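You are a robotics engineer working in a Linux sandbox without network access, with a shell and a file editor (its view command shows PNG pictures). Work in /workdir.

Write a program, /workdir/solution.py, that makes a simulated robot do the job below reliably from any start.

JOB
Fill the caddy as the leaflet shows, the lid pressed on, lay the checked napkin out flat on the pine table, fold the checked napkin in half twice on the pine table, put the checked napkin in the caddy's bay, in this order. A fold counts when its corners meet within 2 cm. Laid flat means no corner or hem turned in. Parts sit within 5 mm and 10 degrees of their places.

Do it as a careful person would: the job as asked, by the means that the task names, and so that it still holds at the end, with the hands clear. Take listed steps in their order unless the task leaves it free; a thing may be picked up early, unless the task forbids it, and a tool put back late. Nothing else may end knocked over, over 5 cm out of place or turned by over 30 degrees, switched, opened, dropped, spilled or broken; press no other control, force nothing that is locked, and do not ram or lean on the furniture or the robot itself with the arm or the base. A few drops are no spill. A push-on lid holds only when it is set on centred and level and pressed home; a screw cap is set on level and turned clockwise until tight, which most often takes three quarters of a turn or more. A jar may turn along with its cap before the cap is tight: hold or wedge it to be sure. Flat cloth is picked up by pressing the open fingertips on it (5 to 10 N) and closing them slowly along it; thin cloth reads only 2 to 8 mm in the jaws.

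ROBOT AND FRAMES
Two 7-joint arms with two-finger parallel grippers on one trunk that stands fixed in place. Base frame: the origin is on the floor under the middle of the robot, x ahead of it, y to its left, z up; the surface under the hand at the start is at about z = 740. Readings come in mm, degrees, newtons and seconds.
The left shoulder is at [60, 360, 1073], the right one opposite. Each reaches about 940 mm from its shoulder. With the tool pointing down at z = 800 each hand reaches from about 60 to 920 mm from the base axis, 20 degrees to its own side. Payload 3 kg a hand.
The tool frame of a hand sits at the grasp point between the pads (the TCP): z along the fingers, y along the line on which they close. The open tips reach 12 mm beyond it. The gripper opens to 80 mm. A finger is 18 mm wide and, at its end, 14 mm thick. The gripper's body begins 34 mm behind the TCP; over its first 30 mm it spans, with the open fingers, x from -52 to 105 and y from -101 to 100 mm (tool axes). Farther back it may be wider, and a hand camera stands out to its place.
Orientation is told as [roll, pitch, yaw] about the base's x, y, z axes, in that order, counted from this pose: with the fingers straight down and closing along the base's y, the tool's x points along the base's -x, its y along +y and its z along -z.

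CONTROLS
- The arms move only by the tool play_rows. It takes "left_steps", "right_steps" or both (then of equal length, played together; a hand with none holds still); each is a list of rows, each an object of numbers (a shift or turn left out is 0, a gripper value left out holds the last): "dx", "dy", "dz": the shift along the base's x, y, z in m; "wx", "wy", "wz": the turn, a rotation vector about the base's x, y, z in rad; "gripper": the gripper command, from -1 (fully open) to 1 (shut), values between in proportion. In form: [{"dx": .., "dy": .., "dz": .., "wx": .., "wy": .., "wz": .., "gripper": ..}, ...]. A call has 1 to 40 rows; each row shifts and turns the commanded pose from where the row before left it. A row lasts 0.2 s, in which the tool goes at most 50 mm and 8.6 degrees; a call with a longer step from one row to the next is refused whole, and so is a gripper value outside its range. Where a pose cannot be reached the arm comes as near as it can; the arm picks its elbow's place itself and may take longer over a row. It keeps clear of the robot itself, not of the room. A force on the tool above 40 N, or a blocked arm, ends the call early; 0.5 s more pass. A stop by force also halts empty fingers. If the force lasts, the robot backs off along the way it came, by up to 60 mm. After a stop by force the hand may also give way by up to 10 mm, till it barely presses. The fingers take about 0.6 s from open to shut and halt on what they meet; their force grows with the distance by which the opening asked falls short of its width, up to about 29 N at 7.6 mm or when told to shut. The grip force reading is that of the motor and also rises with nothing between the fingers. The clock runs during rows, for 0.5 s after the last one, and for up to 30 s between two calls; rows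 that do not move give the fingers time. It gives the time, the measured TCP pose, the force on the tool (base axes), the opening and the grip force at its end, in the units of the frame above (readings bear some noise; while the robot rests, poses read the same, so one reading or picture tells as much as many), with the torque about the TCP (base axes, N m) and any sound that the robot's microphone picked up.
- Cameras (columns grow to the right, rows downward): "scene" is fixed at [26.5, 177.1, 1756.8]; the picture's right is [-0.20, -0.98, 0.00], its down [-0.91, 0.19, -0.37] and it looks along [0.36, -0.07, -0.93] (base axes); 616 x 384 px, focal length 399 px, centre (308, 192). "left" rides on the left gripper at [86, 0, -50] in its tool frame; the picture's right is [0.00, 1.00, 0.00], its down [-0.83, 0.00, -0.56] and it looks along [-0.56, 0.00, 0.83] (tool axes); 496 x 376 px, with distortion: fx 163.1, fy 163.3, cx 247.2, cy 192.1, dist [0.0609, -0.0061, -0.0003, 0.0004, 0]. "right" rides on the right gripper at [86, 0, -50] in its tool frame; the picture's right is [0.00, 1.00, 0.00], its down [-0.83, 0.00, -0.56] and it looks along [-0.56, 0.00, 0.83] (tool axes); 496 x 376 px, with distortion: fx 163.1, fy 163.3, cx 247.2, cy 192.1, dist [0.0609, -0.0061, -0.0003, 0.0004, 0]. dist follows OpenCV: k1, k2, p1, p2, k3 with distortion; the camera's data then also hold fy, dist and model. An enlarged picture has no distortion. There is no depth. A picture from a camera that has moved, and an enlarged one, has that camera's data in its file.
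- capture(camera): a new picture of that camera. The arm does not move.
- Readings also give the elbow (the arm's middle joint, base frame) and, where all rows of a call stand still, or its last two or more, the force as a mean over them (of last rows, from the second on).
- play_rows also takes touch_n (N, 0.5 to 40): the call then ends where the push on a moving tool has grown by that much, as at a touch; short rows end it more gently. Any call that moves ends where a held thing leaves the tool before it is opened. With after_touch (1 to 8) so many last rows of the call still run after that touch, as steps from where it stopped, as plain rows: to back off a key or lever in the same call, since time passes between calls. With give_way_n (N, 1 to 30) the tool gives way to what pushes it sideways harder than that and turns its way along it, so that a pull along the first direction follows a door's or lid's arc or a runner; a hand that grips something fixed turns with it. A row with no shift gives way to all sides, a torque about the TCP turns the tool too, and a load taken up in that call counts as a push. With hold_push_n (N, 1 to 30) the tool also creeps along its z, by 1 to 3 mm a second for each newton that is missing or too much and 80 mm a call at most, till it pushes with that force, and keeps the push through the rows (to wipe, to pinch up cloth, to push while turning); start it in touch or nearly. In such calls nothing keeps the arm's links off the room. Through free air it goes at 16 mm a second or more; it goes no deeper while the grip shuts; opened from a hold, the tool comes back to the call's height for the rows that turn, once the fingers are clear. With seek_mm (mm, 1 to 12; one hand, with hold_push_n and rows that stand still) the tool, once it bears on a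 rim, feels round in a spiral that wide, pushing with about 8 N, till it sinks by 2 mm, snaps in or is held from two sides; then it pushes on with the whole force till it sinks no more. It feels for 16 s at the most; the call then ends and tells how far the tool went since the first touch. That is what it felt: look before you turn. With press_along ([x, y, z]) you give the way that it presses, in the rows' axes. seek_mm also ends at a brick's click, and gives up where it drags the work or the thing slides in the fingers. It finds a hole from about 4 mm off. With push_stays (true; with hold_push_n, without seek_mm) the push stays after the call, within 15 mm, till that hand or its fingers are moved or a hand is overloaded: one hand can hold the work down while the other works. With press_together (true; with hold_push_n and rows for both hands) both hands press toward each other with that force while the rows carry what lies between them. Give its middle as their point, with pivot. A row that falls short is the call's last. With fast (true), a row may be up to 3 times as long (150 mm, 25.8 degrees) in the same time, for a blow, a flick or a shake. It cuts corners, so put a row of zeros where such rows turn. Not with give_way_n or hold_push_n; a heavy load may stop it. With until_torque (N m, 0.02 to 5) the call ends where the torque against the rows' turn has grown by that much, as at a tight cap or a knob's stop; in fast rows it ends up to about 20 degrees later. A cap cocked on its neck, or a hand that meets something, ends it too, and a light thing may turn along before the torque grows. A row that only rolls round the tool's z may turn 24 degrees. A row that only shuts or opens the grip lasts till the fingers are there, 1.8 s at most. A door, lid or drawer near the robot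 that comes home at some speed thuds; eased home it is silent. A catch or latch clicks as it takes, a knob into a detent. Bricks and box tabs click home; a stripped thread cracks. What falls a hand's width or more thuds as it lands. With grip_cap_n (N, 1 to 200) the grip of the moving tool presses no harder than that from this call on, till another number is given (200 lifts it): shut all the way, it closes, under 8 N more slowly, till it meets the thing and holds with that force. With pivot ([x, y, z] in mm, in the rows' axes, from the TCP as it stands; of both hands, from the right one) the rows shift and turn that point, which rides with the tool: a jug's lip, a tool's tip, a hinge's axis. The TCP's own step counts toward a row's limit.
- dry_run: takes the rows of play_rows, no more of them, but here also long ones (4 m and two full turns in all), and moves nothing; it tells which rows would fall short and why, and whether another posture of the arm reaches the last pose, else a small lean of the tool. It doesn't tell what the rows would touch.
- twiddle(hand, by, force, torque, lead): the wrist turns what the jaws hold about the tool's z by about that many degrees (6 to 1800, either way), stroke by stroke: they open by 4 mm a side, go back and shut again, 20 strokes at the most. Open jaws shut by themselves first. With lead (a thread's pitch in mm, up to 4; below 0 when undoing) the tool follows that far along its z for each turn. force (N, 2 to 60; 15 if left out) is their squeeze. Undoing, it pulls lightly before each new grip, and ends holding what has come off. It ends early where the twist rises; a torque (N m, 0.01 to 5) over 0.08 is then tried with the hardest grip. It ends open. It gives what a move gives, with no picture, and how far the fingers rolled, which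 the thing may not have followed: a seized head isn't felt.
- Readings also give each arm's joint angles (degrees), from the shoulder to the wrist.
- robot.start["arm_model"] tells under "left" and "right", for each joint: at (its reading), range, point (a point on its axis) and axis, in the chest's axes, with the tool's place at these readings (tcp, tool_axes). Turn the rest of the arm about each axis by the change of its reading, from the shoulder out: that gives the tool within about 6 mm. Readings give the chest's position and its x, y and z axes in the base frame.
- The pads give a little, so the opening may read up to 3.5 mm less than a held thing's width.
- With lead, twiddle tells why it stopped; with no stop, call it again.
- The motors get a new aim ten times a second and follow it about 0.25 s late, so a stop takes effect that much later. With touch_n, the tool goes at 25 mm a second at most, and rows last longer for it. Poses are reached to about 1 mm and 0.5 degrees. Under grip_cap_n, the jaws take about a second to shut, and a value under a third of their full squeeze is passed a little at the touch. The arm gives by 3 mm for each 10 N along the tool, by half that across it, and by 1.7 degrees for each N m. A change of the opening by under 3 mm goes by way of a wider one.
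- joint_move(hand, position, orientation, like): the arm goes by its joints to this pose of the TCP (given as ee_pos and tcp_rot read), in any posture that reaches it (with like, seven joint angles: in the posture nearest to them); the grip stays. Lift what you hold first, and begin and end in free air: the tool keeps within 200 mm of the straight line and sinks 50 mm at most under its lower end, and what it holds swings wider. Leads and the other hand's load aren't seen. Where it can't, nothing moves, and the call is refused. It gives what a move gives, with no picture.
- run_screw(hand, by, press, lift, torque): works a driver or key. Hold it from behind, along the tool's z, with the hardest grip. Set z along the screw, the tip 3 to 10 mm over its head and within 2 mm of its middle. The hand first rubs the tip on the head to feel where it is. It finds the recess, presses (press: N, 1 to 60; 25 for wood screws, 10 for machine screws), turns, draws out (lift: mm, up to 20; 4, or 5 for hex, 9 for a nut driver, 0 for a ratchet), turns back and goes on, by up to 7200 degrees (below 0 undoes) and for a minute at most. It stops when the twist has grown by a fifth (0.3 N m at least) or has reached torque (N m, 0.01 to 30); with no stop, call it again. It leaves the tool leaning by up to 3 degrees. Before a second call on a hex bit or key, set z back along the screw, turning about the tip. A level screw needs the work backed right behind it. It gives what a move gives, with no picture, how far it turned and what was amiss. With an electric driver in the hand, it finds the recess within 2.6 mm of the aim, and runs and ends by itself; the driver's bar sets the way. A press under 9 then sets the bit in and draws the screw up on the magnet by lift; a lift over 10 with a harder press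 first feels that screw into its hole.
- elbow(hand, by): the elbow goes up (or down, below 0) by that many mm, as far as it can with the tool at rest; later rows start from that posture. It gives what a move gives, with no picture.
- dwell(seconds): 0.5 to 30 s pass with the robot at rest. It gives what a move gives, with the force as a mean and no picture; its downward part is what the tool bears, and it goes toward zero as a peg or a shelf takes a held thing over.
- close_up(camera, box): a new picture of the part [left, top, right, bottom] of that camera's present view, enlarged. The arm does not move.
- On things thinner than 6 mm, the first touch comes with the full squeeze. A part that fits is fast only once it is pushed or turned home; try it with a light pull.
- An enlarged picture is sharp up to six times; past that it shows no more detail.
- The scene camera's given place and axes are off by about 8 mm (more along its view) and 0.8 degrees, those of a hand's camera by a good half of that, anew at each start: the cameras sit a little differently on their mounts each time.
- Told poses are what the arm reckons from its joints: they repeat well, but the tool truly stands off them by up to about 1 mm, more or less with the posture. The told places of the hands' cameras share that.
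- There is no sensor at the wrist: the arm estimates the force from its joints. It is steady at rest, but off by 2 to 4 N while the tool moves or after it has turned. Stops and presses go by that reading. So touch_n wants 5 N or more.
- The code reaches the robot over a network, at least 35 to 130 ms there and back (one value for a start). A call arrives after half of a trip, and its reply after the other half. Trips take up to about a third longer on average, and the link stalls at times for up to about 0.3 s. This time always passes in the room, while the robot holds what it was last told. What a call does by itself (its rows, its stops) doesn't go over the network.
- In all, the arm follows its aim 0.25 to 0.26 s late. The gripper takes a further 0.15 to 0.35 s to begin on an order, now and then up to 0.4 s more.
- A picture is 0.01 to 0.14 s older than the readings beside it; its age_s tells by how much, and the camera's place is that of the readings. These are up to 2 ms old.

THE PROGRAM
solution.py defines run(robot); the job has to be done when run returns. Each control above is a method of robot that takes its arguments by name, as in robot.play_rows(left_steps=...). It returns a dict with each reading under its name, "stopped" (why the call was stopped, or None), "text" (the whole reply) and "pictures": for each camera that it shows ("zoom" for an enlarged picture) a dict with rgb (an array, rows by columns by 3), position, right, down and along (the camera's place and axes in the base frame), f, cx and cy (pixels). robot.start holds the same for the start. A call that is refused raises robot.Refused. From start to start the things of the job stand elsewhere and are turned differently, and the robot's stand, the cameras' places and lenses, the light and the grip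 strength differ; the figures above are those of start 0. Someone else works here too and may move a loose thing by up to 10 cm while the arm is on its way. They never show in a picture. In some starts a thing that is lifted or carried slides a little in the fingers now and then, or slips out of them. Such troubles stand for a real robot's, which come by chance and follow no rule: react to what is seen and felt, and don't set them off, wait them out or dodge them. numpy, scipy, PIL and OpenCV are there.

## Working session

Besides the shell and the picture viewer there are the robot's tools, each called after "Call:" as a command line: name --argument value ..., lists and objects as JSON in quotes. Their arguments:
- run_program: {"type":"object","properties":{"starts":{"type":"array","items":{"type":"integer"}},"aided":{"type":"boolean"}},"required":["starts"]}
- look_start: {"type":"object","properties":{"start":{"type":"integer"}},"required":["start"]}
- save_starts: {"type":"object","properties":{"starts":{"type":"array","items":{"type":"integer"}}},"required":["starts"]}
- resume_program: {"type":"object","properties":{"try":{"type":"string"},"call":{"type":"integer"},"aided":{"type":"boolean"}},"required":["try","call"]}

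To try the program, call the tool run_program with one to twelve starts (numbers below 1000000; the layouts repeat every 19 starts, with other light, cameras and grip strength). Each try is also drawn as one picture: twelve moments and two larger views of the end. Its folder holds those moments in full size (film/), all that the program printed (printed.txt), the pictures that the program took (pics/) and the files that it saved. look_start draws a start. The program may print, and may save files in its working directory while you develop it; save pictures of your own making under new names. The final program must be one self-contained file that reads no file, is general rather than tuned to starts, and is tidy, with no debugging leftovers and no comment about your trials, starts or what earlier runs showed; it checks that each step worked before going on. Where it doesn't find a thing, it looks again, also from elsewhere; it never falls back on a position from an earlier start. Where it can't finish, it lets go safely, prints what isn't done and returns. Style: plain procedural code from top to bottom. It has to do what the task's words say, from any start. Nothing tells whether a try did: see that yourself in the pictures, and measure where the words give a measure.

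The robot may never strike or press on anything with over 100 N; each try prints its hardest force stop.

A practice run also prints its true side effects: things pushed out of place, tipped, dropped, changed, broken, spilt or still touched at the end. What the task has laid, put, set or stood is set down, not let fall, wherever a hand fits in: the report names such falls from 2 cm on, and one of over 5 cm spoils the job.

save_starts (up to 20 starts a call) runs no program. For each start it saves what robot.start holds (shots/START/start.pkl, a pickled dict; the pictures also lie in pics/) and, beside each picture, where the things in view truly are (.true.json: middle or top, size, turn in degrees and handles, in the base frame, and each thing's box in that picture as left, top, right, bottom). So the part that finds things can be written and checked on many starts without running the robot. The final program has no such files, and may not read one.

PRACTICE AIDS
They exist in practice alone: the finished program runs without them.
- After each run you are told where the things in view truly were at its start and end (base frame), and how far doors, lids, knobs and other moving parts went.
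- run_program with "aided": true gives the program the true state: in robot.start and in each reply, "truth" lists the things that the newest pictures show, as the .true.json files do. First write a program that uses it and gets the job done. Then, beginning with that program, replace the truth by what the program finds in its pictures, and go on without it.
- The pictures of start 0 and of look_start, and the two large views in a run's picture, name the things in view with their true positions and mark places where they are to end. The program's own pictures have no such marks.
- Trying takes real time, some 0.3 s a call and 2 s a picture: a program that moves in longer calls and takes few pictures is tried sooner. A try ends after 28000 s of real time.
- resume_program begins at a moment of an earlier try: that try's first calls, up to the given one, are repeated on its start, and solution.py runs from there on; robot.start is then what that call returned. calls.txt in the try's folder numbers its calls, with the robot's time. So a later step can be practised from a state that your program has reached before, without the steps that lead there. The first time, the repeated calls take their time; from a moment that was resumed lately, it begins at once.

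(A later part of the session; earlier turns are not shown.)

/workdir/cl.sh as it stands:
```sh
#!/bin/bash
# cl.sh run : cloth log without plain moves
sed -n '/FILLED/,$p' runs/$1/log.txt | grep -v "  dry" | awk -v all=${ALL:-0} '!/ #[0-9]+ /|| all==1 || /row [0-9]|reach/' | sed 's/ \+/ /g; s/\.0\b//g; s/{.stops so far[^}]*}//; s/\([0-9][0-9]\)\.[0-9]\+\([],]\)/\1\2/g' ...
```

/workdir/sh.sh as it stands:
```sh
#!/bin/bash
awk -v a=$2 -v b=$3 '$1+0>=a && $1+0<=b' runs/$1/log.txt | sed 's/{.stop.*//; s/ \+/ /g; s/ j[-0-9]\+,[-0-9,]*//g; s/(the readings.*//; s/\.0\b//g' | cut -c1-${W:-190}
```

```bash
cd /workdir; cat f/70_cloth_vis.py; cat f/30_cam.py
```

```text
# ---------------------------------------------------------------- finding the napkin

NAPKIN = 320.0
CHECK = NAPKIN / 14
CLOTH_TOP = TABLE + 1.5


def disc(radius):
    return cv2.getStructuringElement(cv2.MORPH_ELLIPSE, (2 * radius + 1, 2 * radius + 1))


def napkin_map(view, middle, half, raised=0.0, in_bay=False):
    """The napkin as seen from above, in cells of 1 mm, or None: its mask, its outline and how red it is."""
    low = np.round(middle[:2]) - half
    grid = floor_grid(low, low + 2 * half, 1.0)
    pixels = project(view, at_height(grid, CLOTH_TOP + raised))
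    colour, seen = sample(view, pixels)
    for z in (TABLE + 30,) if in_bay else (TABLE, TABLE + 30, TABLE + 70):
        local = to_frame(on_plane(view, pixels, z), state['caddy'])
        if in_bay:
            seen &= np.abs(local - BAY).max(-1) < 125
        else:
            seen &= (np.abs(local) - CADDY_HALF).max(-1) > 2 if z < TABLE + 50 else np.abs(local - WELLS['chili'][:2]).max(-1) > 22
    red, yellow = tints(colour)
    checks = cv2.morphologyEx((seen & (red - yellow > 0.45)).astype(np.uint8), cv2.MORPH_OPEN, disc(1))
    around = seen & (cv2.dilate(checks, disc(22)) == 0) & (cv2.dilate(checks, disc(50)) > 0)
    within = (cv2.morphologyEx(checks, cv2.MORPH_CLOSE, disc(10)) > 0) & (cv2.dilate(checks, disc(2)) == 0)
    if within.sum() < 300 or around.sum() < 300:
        return None
    pale = yellow < (np.median(yellow[around]) + np.median(yellow[within])) / 2
    mask = seen & (pale | (red - yellow > 0.3)) & (cv2.dilate(checks, disc(24)) > 0)
    mask = cv2.morphologyEx(cv2.morphologyEx(mask.astype(np.uint8), cv2.MORPH_CLOSE, disc(1)), cv2.MORPH_OPEN, disc(2))
    outline = max(cv2.findContours(mask, cv2.RETR_EXTERNAL, cv2.CHAIN_APPROX_NONE)[0], key=cv2.contourArea)
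    mask = cv2.drawContours(np.zeros_like(mask), [outline], -1, 1, -1)
    free = cv2.erode(seen.astype(np.uint8), disc(3), borderValue=0)[outline[:, 0, 1], outline[:, 0, 0]] > 0
    return {'low': low, 'mask': mask.astype(np.float32), 'outline': outline[:, 0, ::-1] + low, 'free': free, 'redness': red,
            'middle': grid[mask > 0].mean(0), 'share': cv2.contourArea(outline) / NAPKIN ** 2}


def map_values(cloth, layer, points):
    cells = (points - cloth['low'])[..., ::-1].astype(np.float32)
    return cv2.remap(cloth[layer], cells.reshape(len(cells), -1, 2), None, cv2.INTER_LINEAR).reshape(points.shape[:-1])


def corner_scores(cloth, frames):
    """How much each frame (x, y, turn of the diagonal, skew, two stretches) looks like a true corner, from 0 to 1.

    A true corner has two straight hems, and checks that begin at them. Also tells whether they begin with a red
    stripe, going along the clockwise hem and along the other."""
    ways = [frames[:, 4 + k, None] * toward(frames[:, 2] + side * (45 + frames[:, 3])).T for k, side in enumerate((-1, 1))]

    def values(layer, spots):
        return map_values(cloth, layer, frames[:, None, :2] + spots[:, :1] * ways[0][:, None] + spots[:, 1:] * ways[1][:, None])

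    squares = floor_grid((0, 0), (4, 4), 1).reshape(-1, 2)
    squares = np.repeat(squares[squares.sum(1) < 5], 4, 0)
    redness = values('redness', (squares + np.resize([[0.25, 0.25], [0.25, 0.75], [0.75, 0.25], [0.75, 0.75]], squares.shape)) * CHECK / 2)
    redness = (redness - redness.mean(1, keepdims=True)) / (redness.std(1, keepdims=True) + 0.02)
    stripes = np.array([[0, 0], [0, 1], [1, 0], [1, 1]])
    dyed = ((squares + stripes[:, None]) % 2).sum(-1)
    pattern = np.array([0.0, 0.2, 1.0])[dyed]
    pattern = (pattern - pattern.mean(1, keepdims=True)) / pattern.std(1, keepdims=True)
    match = redness @ pattern.T / len(squares)
    along = np.arange(3.0, 40.0, 3.0)
    hem = lambda off: np.concatenate([np.c_[along, 0 * along + off], np.c_[0 * along + off, along]])
    edges = (values('mask', hem(2.5)) - values('mask', hem(-2.5))).reshape(len(frames), 2, -1).mean(2)
    return np.maximum(match.max(1), 0) * np.sqrt(np.maximum(edges, 0).prod(1)), stripes[match.argmax(1)]


def fit_corner(cloth, tip, inward):
    random = np.random.default_rng(1)
    mean, spread = np.array([*tip, inward, 0, 1, 1]), np.array([4, 4, 8, 4, 0.05, 0.05])
    for _ in range(9):
        frames = mean + spread * random.normal(size=(250, 6))
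        scores, _ = corner_scores(cloth, frames)
        scores -= 0.0005 * frames[:, 3] ** 2 + 2 * ((frames[:, 4:] - 1) ** 2).sum(1)
        best = frames[np.argsort(-scores)[:20]]
        mean, spread = best.mean(0), 0.3 * spread + 0.8 * best.std(0)
    score, dyed = corner_scores(cloth, mean[None])
    return {'tip': mean[:2], 'inward': mean[2], 'score': score[0], 'dyed': dyed[0], 'frame': mean}


def outline_corners(cloth):
    """The outline's sharp bends, each fitted as a corner, the truest first."""
    points, arm = cloth['outline'].astype(float), 22
    ahead, behind = np.roll(points, -arm, 0) - points, np.roll(points, arm, 0) - points
    ahead, behind = (way / np.maximum(np.linalg.norm(way, axis=1, keepdims=True), 1) for way in (ahead, behind))
    inward = ahead + behind
    sharp = (ahead * behind).sum(1) - 2 * (map_values(cloth, 'mask', (points + 6 * inward)[:, None])[:, 0] < 0.5)
    corners = []
    while sharp.max() > -0.72 and len(corners) < 12:
        best = np.argmax(sharp)
        corners.append(fit_corner(cloth, points[best] - 2 * unit(inward[best]), heading(inward[best])))
        sharp[np.linalg.norm(points - points[best], axis=1) < 22] = -2
    return sorted(corners, key=lambda corner: -corner['score'])


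def four_sides(cloth):
    """Corners of the straight-sided figure that the outline follows: near right, near left, far left, far right."""
    points = cloth['outline'].astype(np.float32)
    centre, _, angle = cv2.minAreaRect(points)
    local = (points - centre) @ np.array([toward(wrap(angle, 90)), toward(wrap(angle, 90) + 90)]).T
    local /= np.abs(local).max(0)
    lines = []
    for axis, sign in ((1, -1), (0, -1), (1, 1), (0, 1)):
        side = points[sign * local[:, axis] > 1.15 * np.abs(local[:, 1 - axis])]
        dx, dy, x, y = cv2.fitLine(side if len(side) > 1 else points, cv2.DIST_L1, 0, 0.01, 0.01).ravel()
        lines.append([-dy, dx, dx * y - dy * x])
    lines = np.array(lines, float)
    return np.array([np.linalg.lstsq(lines[[k, k - 3], :2], lines[[k, k - 3], 2], rcond=None)[0] for k in range(4)])


def side_lengths(corners):
    """Near, left, far and right."""
    return np.linalg.norm(corners - np.roll(corners, -1, 0), axis=1)


def off_outline(cloth, points):
    """How far each of these points is from the cloth's outline."""
    return np.linalg.norm(np.asarray(points)[:, None] - cloth['outline'], axis=-1).min(1)


def unevenness(cloth, corners):
    """How far the outline strays from the straight sides between these corners."""
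    return off_outline(cloth, np.linspace(corners, np.roll(corners, -1, 0), 30).reshape(-1, 2)).max()


def weave_evenness(cloth, corners):
    """How evenly the checks run between these corners: near 1 on one smooth layer, near 0 where a flap lies on top."""
    width, length = side_lengths(corners).reshape(2, 2).mean(0)
    shares = floor_grid((14, 14), (max(length, 60) - 14, max(width, 60) - 14), 1.0) / (length, width)
    near, far = (corners[right] + shares[..., 1:] * (corners[left] - corners[right]) for right, left in ((0, 1), (3, 2)))
    redness = map_values(cloth, 'redness', near + shares[..., :1] * (far - near))
    least = 1.0
    for steps in np.indices(redness.shape):
        waves = [cv2.blur((redness - redness.mean()) * wave(2 * np.pi * steps / CHECK), (23, 23)) for wave in (np.cos, np.sin)]
        strength = np.hypot(*waves)[11:-11, 11:-11]
        least = min(least, strength.min() / (np.median(strength) + 1e-6))
    return least


# ---------------------------------------------------------------- pictures

def as_view(picture, hand):
    """A picture as logarithms of its colours, with the camera's told place."""
    colour = np.log(cv2.GaussianBlur(picture['rgb'].astype(np.float32), (0, 0), 0.7) + 8)
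    return {'hand': hand, 'colour': colour, 'focus': picture['f'], 'centre': np.array([picture['cx'], picture['cy']]),
            'told': (np.array(picture['position'], float),
                     np.array([picture['right'], picture['down'], picture['along']], float)),
            'rgb': picture['rgb'],  #D
            }


def camera_pose(view, mount=None):
    """The camera's place and axes, corrected by how it sits on its mount (a shift and a turn)."""
    mount = state['mount'][view['hand']] if mount is None else mount
    place, axes = view['told']
    return place + mount[:3] @ axes, Rotation.from_rotvec(mount[3:], degrees=True).as_matrix() @ axes


def project(view, points):
    place, axes = camera_pose(view)
    local = (np.asarray(points, float) - place) @ axes.T
    return view['centre'] + view['focus'] * local[..., :2] / np.maximum(local[..., 2:], 1.0)


def rays(view, pixels, mount=None):
    place, axes = camera_pose(view, mount)
    return place, at_height((pixels - view['centre']) / view['focus'], 1.0) @ axes


def on_plane(view, pixels, z, mount=None):
    place, way = rays(view, pixels, mount)
    return place + way * ((z - place[2]) / way[..., 2])[..., None]


def sample(view, pixels, image=None):
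    """The picture's values at these pixels, and which of the pixels lie inside it."""
    image = view['colour'] if image is None else image
    grid = (pixels - 0.5).astype(np.float32).reshape(pixels.shape[0], -1, 2)
    values = cv2.remap(image, grid, None, cv2.INTER_LINEAR, borderMode=cv2.BORDER_REPLICATE)
    inside = (pixels > 1).all(-1) & (pixels[..., 0] < image.shape[1] - 1) & (pixels[..., 1] < image.shape[0] - 1)
    return values.reshape(pixels.shape[:-1] + image.shape[2:]), inside


def floor_grid(low, high, cell):
    """Points of a map whose rows run along x and whose columns run along y."""
    return np.stack(np.meshgrid(np.arange(low[0], high[0], cell), np.arange(low[1], high[1], cell), indexing='ij'), -1)


def tints(colour):
    """How much redder than green, and how much greener than blue."""
    return colour[..., 0] - colour[..., 1], colour[..., 1] - colour[..., 2]


def ramp(value, low, high):
    """0 at low, 1 at high, and in proportion between them."""
    return np.clip((value - low) / (high - low), 0, 1)


def likeness(colour, hand):
    """How grey, red, yellow and butter-pale a colour is, each from 0 to 1, judged against the table's wood."""
    glare = ramp(colour[..., :2].min(-1), 5.49, 5.54) * ramp(colour[..., 1] - state['wood'][hand][1], 0.08, 0.16)
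    colour = colour - state['wood'][hand]
    red, yellow = tints(colour)
    like = {'grey': ramp(yellow, -0.12, -0.2) * ramp(red, 0.1, 0.0), 'red': ramp(red, 0.25, 0.5),
            'yellow': ramp(yellow - 1.3 * red, 0.1, 0.2) * ramp(yellow, -0.3, -0.2)}
    washed_out = ramp(red, -0.05, -0.12) * ramp(colour[..., 1], -0.15, 0.05)
    return like | {'pale': np.maximum(like['yellow'], washed_out) * ramp(yellow, 0.5, 0.3), 'glare': glare}


def find_edges(view, points, normals, reach, weights=(1.0, 0.0, 0.0)):
    """Pixels of the clearest colour step within reach of each point, along its normal, and the steps' heights."""
    offsets = np.arange(-reach - 1.5, reach + 1.6, 0.25)
    pixels = project(view, points[:, None] + normals[:, None] * offsets[:, None])
    colour, inside = sample(view, pixels)
    channels = np.stack([np.exp(colour).mean(-1) / np.exp(colour).mean((1, 2))[:, None], *tints(colour)], -1)
    step = np.linalg.norm((channels[:, 8:] - channels[:, :-8]) * weights, axis=-1)
    best = np.argmax(step * (1 - 0.5 * (offsets[4:-4] / (reach + 1)) ** 2), 1)
    index = np.arange(len(points))
    sound = inside.all(1) & (best > 0) & (best < step.shape[1] - 1)
    return pixels[index, best + 4], step[index, best] * sound


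def wide_view(hand):
    """All that the hand's camera sees clear of the fingers."""
    return as_view(call('close_up', camera=hand, box=[80, 0, 416, 240])['pictures']['zoom'], hand)


def close_view(hand, point, radius):
    """An enlarged picture of a ball round the point."""
    focus, centre = state['lens'][hand]
    turned = orientation(hand)
    right, down, along = (turned @ np.array([[0, 1, 0], [-0.83, 0, -0.56], [-0.56, 0, 0.83]]).T).T
    way = point - position(hand) - turned @ CAMERA_ON_TOOL
    depth = max(way @ along, 30.0)
    size = np.array([248.0, 188.0])
    half = size * np.clip(1.15 * focus * radius * np.linalg.norm(way) / depth ** 2 / 188, 0.17, 0.72)
    middle = np.clip(centre + focus * np.array([way @ right, way @ down]) / depth,
                     half, 2 * size - half)
    box = [int(value) for value in (*(middle - half), *(middle + half))]
    return as_view(call('close_up', camera=hand, box=box)['pictures']['zoom'], hand)


def viewpoint(hand, point, yaw, distance, slant):
    """A pose, in reach if there is one, from which the camera sees the point slanting so far from straight down."""
    poses = []
    for swing in (0, 15, -15, 30, -30):
        eye = point + distance * (np.cos(np.radians(slant)) * UP - np.sin(np.radians(slant)) * at_height(toward(yaw + swing), 0))
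        for pitch in np.array([0, 10, -10, 20]) + 25 - slant:
            turned = tool(yaw + swing, pitch)
            place = eye - turned @ CAMERA_ON_TOOL
            poses.append((reach_strain(hand, place, turned) + 0.01 * len(poses), place, turned))
    return min(poses, key=lambda pose: pose[0])[1:]
```

```bash
cd /workdir; python3 fs.py 048; W=170 ./cl.sh 048_start88 | grep -v "press\|still" | head -150
```

```text
== 048_start76 216.8:FILLED 311.7:FLAT 794.8:GIVEUP
      340.0 pinch 1.6 1.9
   347.7 landed 2-1:[-24,5,34] 3-0:[-18,-10,44] | 
   363.8 look 2-1:[-30,2,12] 3-0:[-30,-12,27] | [329,162,319,148] [2,5,7,0] 7.18 0.49 weave 0.38
   368.7 bay 2-1:[-30,2,12] 3-0:[-30,-12,27] | 
   371.2 look 2-1:[-30,2,12] 3-0:[-30,-12,27] |       393.4 pinch 1.9
   406.9 look 2-0:[-52,37,-1] | 
== 048_start78 186.5:FILLED 632.8:FLAT 818.2:DONE
      667.3 pinch 1.7 1.7
   675.1 landed 2-1:[15,-5,-36] 3-0:[10,-12,-22] | 
   688.7 look 2-1:[1,-3,-5] 3-0:[1,-8,1] | [328,160,327,159] [1,2,1,1] 2.82 0.51 weave 0.81
   707.8 look 2-1:[-3,-2,-5] 3-0:[-8,-2,1] | [163,327,158,330] [3,0,1,3] 3.34 0.51 weave 0.83      740.9 pinch 2.3 7.6
   750.0 landed max 44 [[17,0,-14],[-13,5,18],[-14,-2,8],[9,-2,-12]] | 
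   762.2 look max 14 [[4,0,-3],[7,3,2],[-7,-1,4],[-4,-2,-2]] | [161,161,157,163] [2,3,2,1] 2.8 0.25 weave 0.77
   787.6 look max 14 [[-1,4,-3],[-3,7,1],[1,-7,4],[2,-4,-3]] | [160,153,166,162] [2,1,0,2] 4.32 0.25 weave 0.85      808.8 pinch 2.1
   818.2 bay max 40 [[-2,8,-2],[-6,10,2],[11,-26,6],[-3,8,-4]] | [160,167,170,151] [2,2,9,1] 8.76 0.26 weave 0.22
== 048_start81 197.6:FILLED 424.8:FLAT 623.2:DONE
      460.0 pinch 1.6 1.6
   468.2 landed 2-1:[20,-5,-19] 3-0:[18,-5,-35] | 
   480.8 look 2-1:[-1,-1,-3] 3-0:[-1,-4,-1] | [330,160,323,159] [4,2,1,1] 3.62 0.51 weave 0.88
   500.1 look 2-1:[-2,0,-3] 3-0:[-3,1,0] | [160,324,160,325] [1,1,1,1] 2.34 0.51 weave 0.89      544.9 pinch 3.1 2.3
   554.4 landed max 48 [[17,-4,-16],[-14,6,20],[-16,0,13],[13,-3,-17]] | 
   567.1 look max 11 [[-2,0,-2],[6,3,0],[0,-4,3],[-4,1,-2]] | [160,163,160,163] [1,1,3,5] 5.11 0.25 weave 0.93
   591.0 look max 11 [[0,-2,-2],[-3,6,0],[3,0,4],[-1,-5,-2]] | [165,161,162,160] [1,7,4,0] 7.07 0.25 weave 0.92      613.6 pinch 5.9
   623.2 bay max 24 [[0,7,0],[-2,3,4],[6,-17,-3],[-2,6,-1]] | [159,172,164,154] [1,4,10,1] 10.36 0.25 weave 0.34
== 048_start83 213.8:FILLED 313.3:FLAT 794.4:FLAT 980.9:DONE
      345.9 pinch 0.0 2.0
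   357.1 look  | [317,327,322,312] [1,2,4,0] 4.41 1.0 weave 0.78      396.7 pinch 2.4 2.4
   405.6 landed 2-1:[-23,5,39] 3-0:[-20,-6,20] | 
   419.0 look 2-1:[13,2,5] 3-0:[3,-4,11] | [325,164,323,158] [0,4,1,0] 3.91 0.51 weave 0.9
   441.7 look 2-1:[0,-13,5] 3-0:[-5,-2,11] | [161,321,164,328] [2,1,3,2] 3.14 0.51 weave 0.86      476.9 pinch 2.4 2.0
   485.4 landed 2-0:[-34,-14,31] 3-0:[-5,-4,9] 3-2:[29,10,-22] | 
   503.8 look 2-0:[60,15,11] 3-0:[-1,-4,6] 3-2:[-61,-19,-5] | [167,178,157,189] [9,1,4,2] 9.39 0.29 weave 0.01
   510.1 bay 2-0:[60,15,11] 3-0:[-1,-4,6] 3-2:[-61,-19,-5] | 
   512.3 look 2-0:[60,15,11] 3-0:[-1,-4,6] 3-2:[-61,-19,-5] |       538.0 pinch 2.0
   551.7 look 2-0:[-41,62,18] 3-0:[35,81,8] 3-2:[76,19,-10] |       826.9 pinch 1.6 10.0
   835.0 landed 1-0:[-24,-13,25] 3-2:[26,4,-31] | 
   848.7 look 1-0:[-13,-14,9] 3-2:[8,6,1] | [327,159,320,159] [2,3,0,1] 3.59 0.51 weave 0.84
   868.8 look 1-0:[-15,13,9] 3-2:[6,-9,1] | [161,322,159,322] [1,0,1,0] 4.0 0.5 weave 0.86      911.5 pinch 2.4 2.8
   919.0 landed max 55 [[20,-8,-24],[2,2,-15],[-10,6,21],[-10,0,18]] | 
   931.9 look max 21 [[6,-5,-6],[-11,6,0],[8,2,0],[-2,-3,6]] | [161,160,158,162] [1,3,2,7] 6.9 0.25 weave 0.67
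   955.2 look max 21 [[6,6,-5],[-6,-11,1],[-2,8,-1],[3,-3,6]] | [160,157,164,163] [2,1,5,2] 5.46 0.25 weave 0.86      971.2 pinch 7.2
   980.9 bay max 21 [[5,5,-4],[-7,-12,-1],[-1,8,2],[3,-1,4]] | [160,159,163,162] [2,3,5,1] 5.12 0.25 weave 0.81
== 048_start85 204.8:FILLED 482.2:FLAT 669.9:DONE
      518.8 pinch 1.8 1.8
   526.5 landed 2-1:[23,-12,-22] 3-0:[20,-1,-37] | 
   538.3 look 2-1:[7,-10,-11] 3-0:[0,-2,-4] | [329,160,324,161] [2,2,1,2] 2.28 0.51 weave 0.88
   557.6 look 2-1:[-10,-7,-10] 3-0:[-3,0,-4] | [161,323,159,328] [2,1,0,1] 2.55 0.51 weave 0.9      596.6 pinch 9.6 2.1
   604.1 landed max 50 [[15,-6,-17],[-13,12,20],[-14,-2,17],[13,-4,-20]] | 
   615.5 look max 16 [[4,-2,-3],[3,5,-2],[-8,-2,8],[2,0,-3]] | [163,160,159,166] [2,2,3,6] 5.84 0.26 weave 0.89
   638.8 look max 16 [[2,4,-3],[-4,3,-2],[2,-8,8],[0,2,-3]] | [161,160,166,163] [1,1,6,2] 6.39 0.26 weave 0.9      660.3 pinch 2.1
   669.9 bay max 30 [[2,8,-2],[-7,4,-1],[4,-20,8],[0,8,-4]] | [159,164,170,155] [1,1,5,1] 5.25 0.26 weave 0.7
== 048_start86 497.7:FILLED 666.7:FLAT 847.7:DONE
      700.7 pinch 1.5 1.7
   708.7 landed 2-1:[20,0,-24] 3-0:[17,-3,-30] | 
   720.6 look 2-1:[2,0,-1] 3-0:[1,-2,-1] | [328,161,326,160] [3,3,1,4] 3.77 0.51 weave 0.88
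   740.2 look 2-1:[1,-3,0] 3-0:[0,-1,-1] | [162,325,162,330] [5,1,2,3] 4.87 0.52 weave 0.84      774.8 pinch 2.7 2.3
   782.6 landed max 50 [[13,-4,-19],[-11,6,24],[-15,1,14],[12,-4,-19]] | 
   795.3 look max 14 [[3,0,-1],[3,4,2],[-9,-4,2],[3,0,-2]] | [162,160,161,160] [1,1,4,6] 5.94 0.25 weave 0.87
   819.8 look max 13 [[0,2,-2],[-4,4,2],[4,-8,2],[0,2,-2]] | [161,162,163,162] [1,2,7,1] 7.12 0.26 weave 0.85      838.0 pinch 2.5
   847.7 bay max 25 [[-1,4,0],[-6,4,4],[8,-16,-2],[-2,6,-1]] | [159,168,167,157] [2,0,11,1] 11.25 0.26 weave 0.85
== 048_start87 195.0:FILLED 472.7:FLAT 654.0:DONE
      509.2 pinch 1.6 1.7
   516.8 landed 2-1:[21,-2,-21] 3-0:[18,-8,-29] | 
   528.7 look 2-1:[11,0,-6] 3-0:[7,-9,1] | [326,161,324,155] [3,1,7,8] 7.81 0.5 weave 0.87
   548.9 look 2-1:[-1,-11,-6] 3-0:[-8,-8,0] | [156,324,161,331] [9,2,1,10] 10.03 0.5 weave 0.78      586.5 pinch 2.6 2.2
   594.0 landed max 45 [[18,-1,-15],[-13,8,17],[-14,-1,14],[8,-7,-15]] | 
   605.9 look max 14 [[6,2,-2],[2,6,-1],[-6,-4,2],[-2,-4,0]] | [160,161,157,164] [3,1,6,9] 9.11 0.25 weave 0.79
   628.9 look max 14 [[-2,7,-1],[-6,3,-1],[4,-6,2],[4,-3,0]] | [162,159,164,158] [1,6,10,1] 9.51 0.25 weave 0.85      644.8 pinch 2.3
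   654.0 bay max 17 [[0,6,1],[-8,2,0],[6,-10,0],[2,2,0]] | [161,162,165,156] [2,2,7,0] 6.53 0.25 weave 0.66
== 048_start88 194.1:FILLED 670.9:GIVEUP

== 048_start89 178.7:FILLED 549.7:FLAT 757.1:DONE
      594.6 pinch 2.1 1.8
   602.6 landed 1-0:[18,-2,-35] 3-2:[-19,10,30] | 
   618.1 look 1-0:[2,-1,0] 3-2:[-1,7,5] | [326,161,320,159] [2,3,3,1] 3.5 0.5 weave 0.9
   639.5 look 1-0:[-1,-2,0] 3-2:[7,4,3] | [158,322,159,321] [3,2,1,3] 3.11 0.5 weave 0.87      681.4 pinch 2.1 8.5
   689.3 landed max 47 [[18,0,-14],[17,-2,-14],[-14,-1,12],[-20,2,14]] | 
   702.4 look max 12 [[-2,3,-5],[-4,0,-5],[1,-3,6],[4,1,4]] | [163,160,161,162] [2,1,9,2] 8.53 0.25 weave 0.53
   727.2 look max 13 [[-3,-2,-5],[0,-4,-5],[4,1,6],[0,4,4]] | [163,163,163,163] [1,9,1,1] 9.38 0.26 weave 0.55      747.0 pinch 2.5
   757.1 bay max 23 [[-4,4,-5],[-2,3,-5],[10,-12,4],[-4,4,7]] | [161,173,165,156] [1,3,11,0] 10.57 0.26 weave 0.71
== 048_start91 229.8:FILLED 455.9:GIVEUP

== 048_start92 212.5:GIVEUP

== 048_start94 211.2:FILLED 704.5:FLAT 1086.0:GIVEUP
      740.4 pinch 1.9 1.9
   748.2 landed 2-1:[-25,0,37] 3-0:[-22,-11,36] | 
   762.2 look 2-1:[-12,0,3] 3-0:[-12,-8,4] | [331,162,323,162] [2,1,1,1] 4.23 0.52 weave 0.86
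   784.3 look 2-1:[0,12,3] 3-0:[-6,13,4] | [164,328,165,327] [2,1,0,3] 4.89 0.53 weave 0.82      831.8 pinch 2.6 8.9
   839.4 landed 2-0:[-39,5,37] 3-0:[-7,14,3] 3-2:[32,9,-34] | 
   851.5 look 2-0:[11,11,11] 3-0:[-6,14,1] 3-2:[-17,3,-10] | [163,165,159,165] [2,4,7,8] 8.08 0.26 weave 0.01
   856.5 bay 2-0:[11,11,11] 3-0:[-6,14,1] 3-2:[-17,3,-10] | 
   858.6 look 2-0:[11,11,11] 3-0:[-6,14,1] 3-2:[-17,3,-10] |       883.6 pinch 2.2
   902.4 look 2-1:[77,-12,-26] 3-0:[42,33,0] | 
 194.1 FILLED 368.13 [378,173]
 199 TRUE look [[644,354,741],[705,295,762],[588,259,741],[535,434,742]] 0.32 792
 200.6 TRUE look [[644,354,741],[705,295,762],[588,259,741],[535,434,742]] 0.32 792
 200.6 corners 532,435>-76:94/10 648,417>-84:87/11 714,293>177:62/10 680,264>89:65/11 649,237>134:44/00
 200.6 pairs 24n:532,435-574,220 5n:530,426-571,219 3n:648,417-498,299
 244.4 pinch 1.8 2.8
 250.2 #169 L[607,450,1095][18,-17,-47] F[2.6,-1.7,1.2] g1.7 j-17,-9,7 R[607,215,1095][-18,-17,47] F[0.2,1.8,-0.3] g2.8 j47,37,3 row 10 (left hand): force changed by as m
 250.2 half 116.05 True
 251.8 #170 L[713,450,1075][21,-20,-49] F[0.2,-3.8,-0.4] g1.7 j-15,7,7 R[691,216,1078][-21,-20,48] F[0.8,2.3,-0.2] g2.8 j45,61,1 {'right hand out of reach, approached as 
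 266.3 TRUE look [[689,441,741],[653,273,741],[395,241,754],[374,466,744]] 0.66 773
 266.3 corners 689,441>-142:92/11 370,465>-46:84/10 377,198>67:58/10 638,219>127:50/11
 266.3 pairs 37n:370,465-387,204 21f:642,251-377,198 20n:378,464-377,198 9n:376,463-388,206
 286.7 #193 R[393,217,754][0.1,-0.1,63] F[-0.5,-1,2.9] g26.8 j47,48,13 row 2 (left hand): force passed its limit at 40 N (the readings are from after the stop) 
 311.8 pinch 1.4 2.5
 316.8 #208 L[608,457,1094][18,-17,-48] F[1.4,-1.4,1.6] g1.4 j-12,-9,2 R[606,209,1095][-18,-17,47] F[0.8,3.7,0] g2.5 j47,36,3 row 5 (left hand): force changed by as much 
 316.8 half 122.4 True
 318.4 #209 L[712,456,1075][21,-20,-48] F[0.7,-2.5,-0.9] g1.4 j-11,7,3 R[697,211,1077][-21,-20,48] F[-0.8,3.4,-0.7] g2.5 j46,63,0 {'right hand out of reach, approached as
 330.9 elbow right [8,-33,-34,149,-20,61,-2] [-46, -420, 1376]
 332.4 #214 {'right hand out of reach, approached as far as the arm can': 'row 1', 'stops so far': '1, the hardest at 40 N'}
 334.6 TRUE look [[681,437,741],[650,223,741],[403,224,762],[370,467,742]] 0.69 778
 334.6 corners 626,175>104:86/01 682,438>-144:93/11 370,466>-43:70/11 650,223>-165:62/10 371,201>44:42/01
 334.6 pairs 86f:682,438-626,175 48f:662,439-626,175 19n:370,466-401,205 7n:373,464-399,204
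 339.8 confirm [-1.44,-0.81,0.06] 0.68
 367.1 pinch 1.6 1.8
 372.4 #242 L[608,457,1094][24,-0.3,-89] F[0.5,-2.4,-1.2] g1.7 j-29,-9,18 R[607,208,1094][-24,-0.3,90] F[-0.1,3.4,-0.1] g1.8 j40,37,13 row 4 (left hand): force changed by
 372.4 half 122.6 True
 374.2 #243 L[712,457,1074][30,0.1,-90] F[0.2,-2.3,-0.9] g1.7 j-27,8,19 R[702,208,1076][-29,0.1,90] F[-0.4,2.1,-0.4] g1.8 j44,63,4 {'right hand out of reach, approached a
 390.7 TRUE look [[371,462,753],[383,272,744],[595,225,744],[688,428,748]] 0.67 765
 390.7 corners 691,428>-144:92/01 365,464>-49:90/11 354,217>25:49/10
 390.7 pairs 38n:365,464-374,212 8n:370,460-377,213
 395.5 confirm [-0.14,0.03,0] 0.71
 406.8 #261 row 1 (left hand): force passed its limit at 40 N (the readings are from after the stop) 
 420 pinch 1.8
 434.8 TRUE look [[400,595,741],[500,426,741],[522,267,744],[533,426,741]] 0.39 767
 434.8 corners 551,218>104:60/00 400,594>-86:46/11 382,571>1:45/01
 434.8 pairs 24f:571,494-551,218 19n:418,508-551,218 10n:395,581-498,287
 454.9 TRUE look [[400,595,741],[500,426,741],[522,267,744],[533,426,741]] 0.39 767
 454.9 corners 551,217>103:61/00 400,594>-83:51/11 382,570>1:45/01
 454.9 pairs 25f:570,494-551,217 20n:418,507-551,217 10n:395,581-500,281
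 475 TRUE look [[400,595,741],[500,426,741],[522,267,744],[533,426,741]] 0.39 767
 475 corners 551,216>103:61/00 400,594>-83:49/11 383,570>1:49/01
 475 pairs 25f:570,495-551,216 20n:418,507-551,216 9n:396,582-498,288
 495.4 TRUE look [[400,595,741],[500,426,741],[522,267,744],[533,426,741]] 0.39 767
 495.4 corners 551,217>104:62/00 400,594>-83:52/11 382,570>1:45/01
 495.4 pairs 25f:571,494-551,217 20n:418,506-551,217 9n:395,582-497,289
 515.7 TRUE look [[400,595,741],[500,426,741],[522,267,744],[533,426,741]] 0.39 767
 515.7 corners 552,217>104:63/00 400,594>-83:53/11 382,571>1:45/01
 515.7 pairs 26f:571,494-552,217 21n:418,506-552,217 9n:396,582-497,289
 535.9 TRUE look [[400,595,741],[500,426,741],[522,267,744],[533,426,741]] 0.39 767
 535.9 corners 551,216>103:62/00 400,594>-83:50/11 383,570>1:46/01
 535.9 pairs 25f:571,494-551,216 20n:418,507-551,216 9n:395,582-497,288
 555.7 TRUE look [[400,595,741],[500,426,741],[522,267,744],[533,426,741]] 0.39 767
 555.7 corners 551,216>102:61/00 400,594>-83:53/11 382,570>1:47/01
 555.7 pairs 25f:571,493-551,216 20n:418,508-551,216 9n:396,582-497,288
 575.5 TRUE look [[400,595,741],[500,426,741],[522,267,744],[533,426,741]] 0.39 767
 575.5 corners 552,217>104:61/00 400,594>-83:51/11 383,571>1:46/01
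 575.5 pairs 25f:570,495-552,217 20n:419,508-552,217 9n:395,582-500,282
 597.8 TRUE look [[400,595,741],[500,426,741],[522,267,744],[533,426,741]] 0.39 767
 597.8 corners 551,217>104:63/00 400,594>-83:53/11 382,570>2:47/01
 597.8 pairs 26f:571,494-551,217 21n:419,508-551,217 10n:396,583-497,288
 618.7 TRUE look [[400,595,741],[500,426,741],[522,267,744],[533,426,741]] 0.39 767
 618.7 corners 551,217>104:62/00 400,594>-83:49/11 383,570>1:47/01
 618.7 pairs 26f:571,494-551,217 20n:419,506-551,217 10n:398,585-496,290
 638.7 TRUE look [[400,595,741],[500,426,741],[522,267,744],[533,426,741]] 0.39 767
 638.7 corners 551,217>104:62/00 400,595>-83:52/11 382,571>1:44/01
 638.7 pairs 25f:570,495-551,217 20n:418,507-551,217 10n:398,585-497,289
 658.7 TRUE look [[400,595,741],[500,426,741],[522,267,744],[533,426,741]] 0.39 767
 658.7 corners 552,216>104:63/00 400,594>-83:52/11 383,571>1:47/01
 658.7 pairs 27f:571,494-552,216 22n:419,507-552,216 9n:396,582-497,289
 670.9 GIVEUP the napkin does not lie flat
```

```bash
cd /workdir; W=220 ./sh.sh 048_start88 434 476; cat looks.py; python3 looks.py 3 500 300 048_start88@0:6
```

```text
 434.8 #274 L[563.4,392.9,1039][0.1,15.1,0] F[2.2,1.1,-1] g80 
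 434.8 TRUE look [[400,595,741],[500,426,741],[522,267,744],[533,426,741]] 0.39 767
 434.8 corners 551,218>104:60/00 400,594>-86:46/11 382,571>1:45/01
 434.8 pairs 24f:571,494-551,218 19n:418,508-551,218 10n:395,581-498,287
 439.5 #280 L[568,482.7,821.2][-2.1,-0.2,-95] F[0.1,0.5,-1.1] g80 
 444.1 #281 L[568.2,483.6,819.9][-2.2,-0.2,-94.8] F[0.4,1.2,-0.6] g80 R[546.8,233.9,820.5][1.9,0,85.2] F[0.5,0.1,1] g79.7 
 444.1 still left 97 [1,1,2]
 444.1 still right 0 0
 446.2 #284 L[568.2,483.4,819.9][-2.2,-0.2,-94.8] F[0.4,1.6,-0.7] g23.9 R[547.1,233.5,820.5][1.9,0,85.2] F[0.3,0.1,1.2] g23.8 
 447.2 #285 L[567.9,482.9,850.1][-2.2,-0.2,-94.8] F[2.8,2.1,-0.3] g23.9 R[547,233.5,850][1.9,-0.1,85.2] F[0.4,-0.8,0.7] g23.8 
 451.9 #286 R[399.5,-540.1,1049.6][0.5,0.1,-9.9] F[4.2,4.4,0.9] g80 
 454.9 #287 L[550.1,413.4,1039.1][0,14.9,-0.1] F[2.1,1.1,-2.7] g80 
 454.9 TRUE look [[400,595,741],[500,426,741],[522,267,744],[533,426,741]] 0.39 767
 454.9 corners 551,217>103:61/00 400,594>-83:51/11 382,570>1:45/01
 454.9 pairs 25f:570,494-551,217 20n:418,507-551,217 10n:395,581-500,281
 459.6 #293 L[568,484,820.7][-1.9,-0.1,-94.7] F[1.3,0.2,-0.4] g80 
 464.1 #294 L[567.7,483.6,819.8][-1.9,-0.1,-94.5] F[1,1.2,0.3] g80 R[548.6,232.2,820.2][1.7,-0.1,85] F[1.1,-0.1,1.1] g80 
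 464.1 still left 97 [1,1,2]
 464.1 still right 0 0
 466.3 #297 L[567.7,483.6,819.8][-1.9,-0.1,-94.5] F[1.1,1.5,-0.1] g23.9 R[548.7,231.6,820][1.7,-0.1,85.4] F[0.4,0.2,1.2] g24.1 
 467.3 #298 L[567.5,483.3,850][-1.9,-0.1,-94.5] F[0.9,2.4,-0.4] g23.9 R[549.2,231.9,850.1][1.7,-0.1,85.4] F[0.8,0,0.8] g24.1 
 472 #299 R[399,-540.4,1049.2][0.3,0.2,-10.2] F[4,4.6,1.2] g80 
 475 #300 L[550.7,412.8,1039][-0.2,15,0] F[2.6,1,-1.5] g80 
 475 TRUE look [[400,595,741],[500,426,741],[522,267,744],[533,426,741]] 0.39 767
 475 corners 551,216>103:61/00 400,594>-83:49/11 383,570>1:49/01
 475 pairs 25f:570,495-551,216 20n:418,507-551,216 9n:396,582-498,288
import sys; sys.path.insert(0,'/workdir')
from t17 import *
# looks.py cols size half run[:slice]...   maps of the kept looks
cols,S,half=map(int,sys.argv[1:4]); ims=[]
for a in sys.argv[4:]:
  pre,_,sl=a.partition('@')
  for run in runs(pre):
    fs=sorted(kept(run,'look')+kept(run,'bay'),key=lambda f:int(os.path.basename(f)[1:].split('_')[0]))
    for i,f in list(enumerate(fs))[eval('np.s_[%s]'%(sl or ':'))]:
        d=restore(f,state); v=d['views'][0]; bay='bay' in f
        cl=cmap(v,d['middle'],half,raised=15*bay,in_bay=bay)
        if cl is None: im=cv2.resize(v['rgb'],(S,S))
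        else: im=show(cl,[] if bay else [c for c in outline_corners(cl) if c['score']>.5],S=S)
        cv2.putText(im,'%d/%d'%(num(run),i),(3,18),0,.6,(255,255,0),2); ims.append(im)
grid_save(ims,cols)
```

View /workdir/v/a.png

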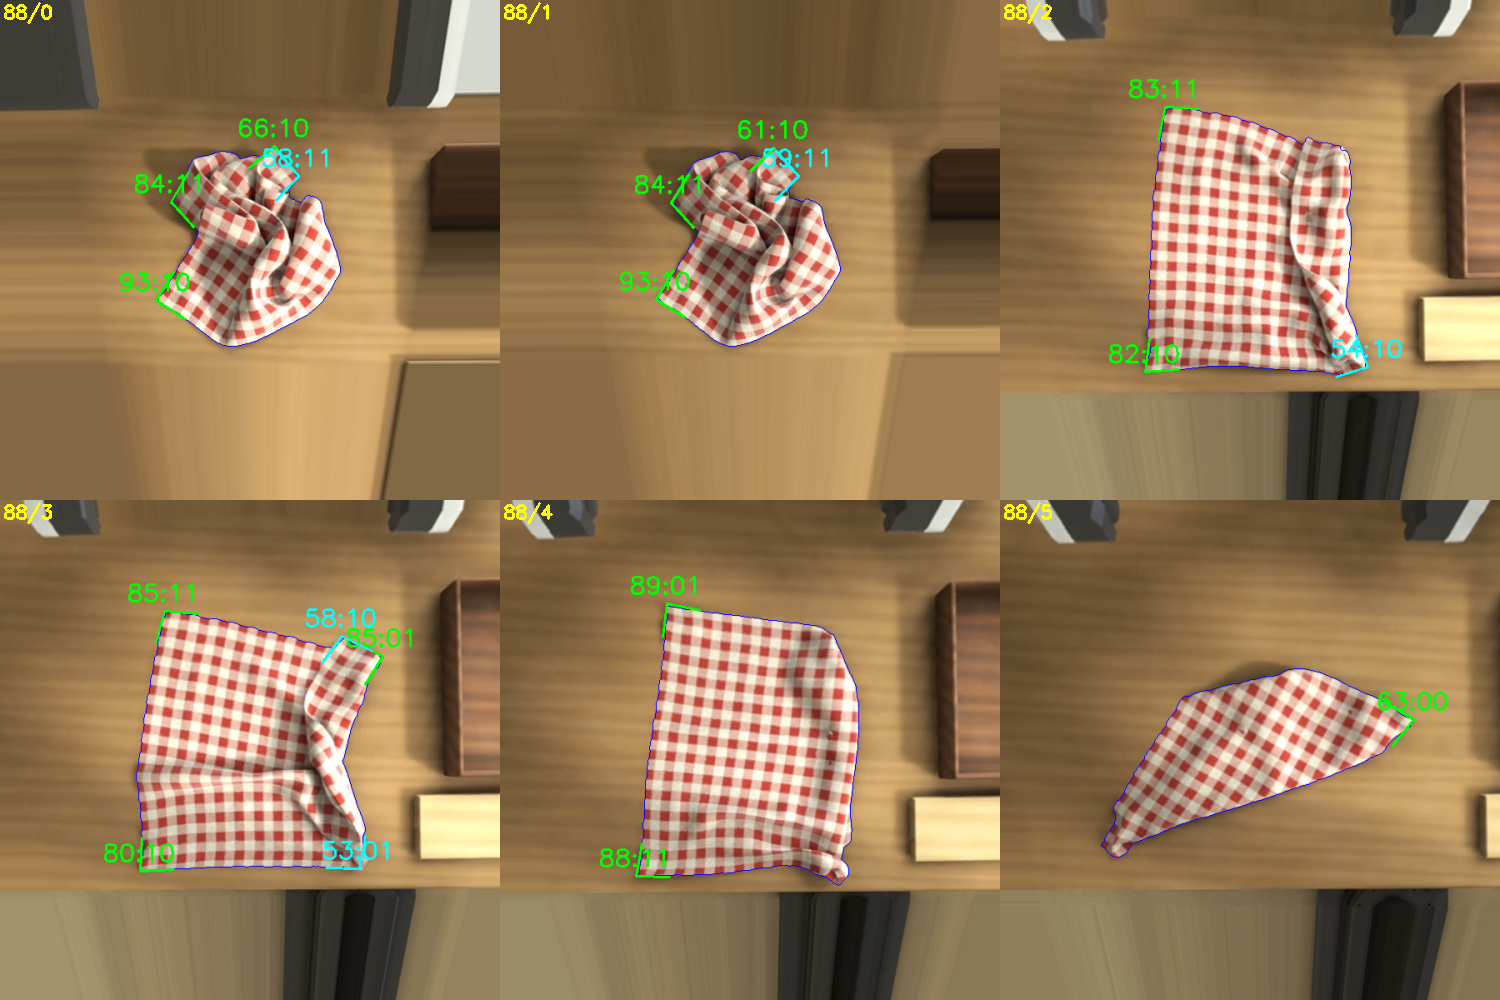

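```bash
cd /workdir; for s in 76 78 81 83; do echo "=== $s"; W=150 ./cl.sh 048_start$s | sed '/FLAT/q' | grep -v "press\|still [a-z]* [1-9][0-9]\+ \[[0-9],[0-9],\| #\|confirm\|elbow" | sed 's/TRUE look.*\]\] /T /'; done
```

```text
=== 76
 216.8 FILLED 260.68 [370,176]
 224 T 0.33 787
 226.3 T 0.33 787
 226.3 corners 337,462>-59:93/10 480,238>115:92/00 382,267>42:55/10 485,465>-84:51/00 548,350>175:47/01
 226.3 pairs 79n:337,462-480,238 78n:337,462-480,238 9n:347,453-382,267 5n:339,456-472,241
 236.5 still right 110 [2,2.24,7.02]
 266.5 pinch 1.9 1.9
 274.1 half 146.6 True
 289.1 T 0.95 754
 289.1 corners 687,191>134:93/01 361,494>-39:73/00 678,516>-131:91/11 373,186>43:59/11
 289.1 scores [0.59,0.74,0.92,0.94]
 289.1 QUAD [[378,180],[371,496],[682,519],[687,194]] [316,312,325,309] [1,2,9,0] 8.87 0.97 weave 0.53
 311.7 T 0.97 747
 311.7 corners 365,179>44:93/00 687,191>134:93/01 357,500>-41:90/10 677,516>-130:91/11
 311.7 scores [0.94,0.91,0.92,0.94]
 311.7 QUAD [[371,177],[365,497],[682,518],[687,195]] [319,318,323,317] [1,3,8,0] 7.83 1 weave 0.72
 311.7 FLAT
=== 78
 186.5 FILLED 376.3 [386,124]
 193.6 T 0.38 790
 195.8 T 0.38 790
 195.8 corners 361,301>-45:94/10 503,74>108:79/00 601,211>173:70/10 532,335>-83:56/00
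 195.8 pairs 60n:361,301-503,74 52n:361,301-503,74 6n:367,298-492,81 1n:532,335-365,200
 205.3 still right 86 [7.62,8.6,9.78]
 232 pinch 0 2.3
 241.5 T 0.4 786
 241.5 corners 343,285>-33:93/10 512,74>106:83/00 600,212>174:68/10 537,338>-90:36/01
 241.5 pairs 60n:343,285-512,74 54n:343,285-512,74 7n:351,285-507,77
 251.2 still right 93 [2,8.23,11]
 284.3 pinch 0 1.7
 293.2 T 0.4 786
 293.2 corners 337,282>-30:92/10 514,74>107:89/00 601,212>175:68/10 539,339>-92:37/00 484,329>-110:43/11
 293.2 pairs 65n:337,282-514,74 63n:337,282-514,74 7n:344,286-508,78
 304.6 still right 95 [4.47,8.94,10]
 335.9 pinch 1.7 1.7
 340.9 half 127.2 True
 362.6 T 0.89 765
 362.6 corners 709,118>134:93/01 699,445>-130:93/11 393,143>29:77/00 392,417>-41:69/11
 362.6 scores [0,0.7,0.94,0.94]
 362.6 QUAD [[428,120],[391,425],[702,447],[708,117]] [307,312,329,281] [11,7,6,4] 22.56 0.92 weave 0.01
 362.6 pairs 120f:699,445-709,118 120f:699,445-709,118 99f:709,118-393,143 82f:709,118-393,143
 394.8 pinch 1.7 1.9
 400.4 half 152.7 True
 417.2 T 0.89 768
 417.2 corners 391,108>43:92/00 695,433>-134:93/01 690,106>130:88/00 410,434>-50:62/11
 417.2 scores [0.93,0,0.94,0.88]
 417.2 QUAD [[394,110],[394,436],[693,428],[690,110]] [326,300,318,296] [1,17,1,0] 17.17 0.93 weave 0.21
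 417.2 pairs 110f:695,433-690,106 105f:695,433-690,106 76f:688,113-391,108 70f:690,106-393,115
 429.4 still right 95 [1.41,5,8.25]
 453 pinch 1.7 1.7
 459.2 half 152.2 True
 477.6 T 0.98 756
 477.6 corners 394,118>46:93/00 390,445>-44:94/10 717,444>-130:85/11 692,115>129:65/01
 477.6 scores [0.94,0.94,0.85,0.66]
 477.6 QUAD [[393,118],[393,443],[727,444],[697,118]] [325,334,328,304] [3,1,9,5] 8.85 1.01 weave 0.78
 488.6 T 0.97 755
 488.6 corners 406,429>-44:94/10 410,100>46:93/00 703,100>131:88/00 732,429>-132:78/11
 488.6 scores [0.94,0.94,0.78,0.88]
 488.6 QUAD [[408,101],[409,426],[737,430],[705,102]] [326,328,329,297] [5,1,6,2] 6.23 0.99 weave 0.79
 488.6 pairs 79n:406,429-410,100 79n:406,429-410,100 76f:704,114-410,100 66f:724,426-703,100
 527.4 pinch 1.5 2.1
 533 half 156.15 True
 548 T 0.95 760
 548 corners 697,446>-130:86/11 696,121>133:81/01 382,430>-41:72/11
 548 scores [0,0.72,0.87,0.82]
 548 QUAD [[397,123],[379,436],[699,449],[699,117]] [314,320,331,302] [2,9,3,6] 8.94 0.97 weave 0.05
 548 pairs 90f:697,446-696,121 84f:697,446-696,121 54f:696,121-385,116 30n:382,430-389,111
 561.6 still right 106 [1,1.41,4.19]
 593.9 pinch 1.7 1.9
 599.1 half 149.7 True
 616.6 T 0.97 755
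 616.6 corners 672,75>124:93/00 390,442>-49:92/11 712,397>-148:91/01 359,121>43:61/00
 616.6 scores [0.61,0.92,0.92,0.94]
 616.6 QUAD [[360,120],[393,444],[711,402],[672,77]] [326,321,327,315] [4,4,5,0] 5.55 1.01 weave 0.79
 632.8 T 0.98 755
 632.8 corners 672,75>124:93/00 349,121>38:92/10 389,443>-50:92/11 712,397>-147:91/01
 632.8 scores [0.92,0.92,0.92,0.94]
 632.8 QUAD [[356,121],[393,445],[711,402],[672,78]] [326,320,326,318] [0,4,3,1] 5.74 1.02 weave 0.79
 632.8 FLAT
=== 81
 197.6 FILLED 363.4 [384,132]
 205.3 T 0.37 789
 207.7 T 0.37 789
 207.7 corners 428,329>-43:93/10 642,206>147:92/10 583,104>126:56/01 578,350>-69:44/10
 207.7 pairs 30n:428,329-560,108 10n:430,315-583,104 6n:434,326-557,108
 218.8 still right 117 [1.41,3.03,6]
 247.7 pinch 1.6 2
 253.3 half 130 True
 269.9 T 0.88 763
 269.9 corners 372,435>-39:92/10 665,122>126:94/01 692,441>-134:84/11
 269.9 scores [0,0.92,0.84,0.94]
 269.9 QUAD [[378,151],[380,437],[700,445],[673,126]] [286,320,320,297] [5,3,12,7] 12.05 0.91 weave 0.01
 269.9 pairs 109f:692,441-665,122 98f:692,441-665,122 66f:665,122-369,137 49n:372,435-372,132
 299.4 pinch 2 0.4
 310.3 T 0.87 762
 310.3 corners 375,440>-43:91/10 671,122>136:91/01 687,437>-131:66/01
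 310.3 scores [0,0.92,0.66,0.91]
 310.3 QUAD [[378,140],[381,442],[693,438],[664,120]] [302,312,320,287] [6,2,1,4] 7.85 0.91 weave 0.01
 310.3 pairs 72f:687,434-671,122 66f:671,122-365,136 48n:375,440-371,131 34f:687,437-663,124
 337.1 pinch 2 1.6
 342.1 half 145.65 True
 361.4 T 0.97 752
 361.4 corners 703,426>-140:93/01 673,101>131:91/00 377,456>-52:90/11 333,141>26:41/00 335,137>34:36/00
 361.4 pairs 118f:703,426-673,101 115f:703,426-673,101 72f:673,101-342,143 49n:377,456-351,154
 375.1 still left 102 [2,3.11,6]
 401.1 pinch 0 1.6
 413.7 T 0.97 753
 413.7 corners 700,421>-143:93/01 351,134>35:88/10 377,457>-52:87/11 671,105>128:83/00
 413.7 scores [0.88,0.88,0.94,0.84]
 413.7 QUAD [[356,130],[379,454],[699,423],[668,101]] [325,321,323,314] [3,0,2,2] 5.55 1.01 weave 0.56
 424.8 T 0.97 751
 424.8 corners 673,103>131:93/00 700,422>-143:93/01 351,133>35:88/10 377,456>-52:87/11
 424.8 scores [0.89,0.87,0.94,0.94]
 424.8 QUAD [[356,131],[379,455],[699,424],[670,101]] [325,321,324,315] [3,0,1,1] 5.19 1.01 weave 0.67
 424.8 FLAT
=== 83
 213.8 FILLED 346.12 [371,174]
 218.4 T 0.32 798
 220.1 T 0.32 798
 220.1 corners 441,409>-58:94/10 550,188>125:93/00 620,284>166:56/00 577,256>81:48/00 554,414>-75:42/10
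 220.1 pairs 81n:441,409-550,188 80n:441,409-550,188 5n:442,402-530,195
 266.1 pinch 2 2
 273.4 half 147.25 True
 289.6 T 0.95 753
 289.6 corners 688,183>132:94/01 687,513>-133:94/11 371,177>45:39/10 372,495>-45:68/11
 289.6 scores [0,0.69,0.94,0.94]
 289.6 QUAD [[374,179],[366,491],[686,514],[688,189]] [311,322,325,314] [4,5,4,0] 7.88 0.99 weave 0.85
 313.3 T 0.96 746
 313.3 corners 368,174>47:93/00 362,495>-44:93/10 688,183>132:94/01 687,512>-133:94/11
 313.3 scores [0.93,0.93,0.94,0.94]
 313.3 QUAD [[374,177],[365,491],[687,513],[687,190]] [314,323,323,313] [3,1,4,1] 4.29 0.99 weave 0.85
 313.3 FLAT
```

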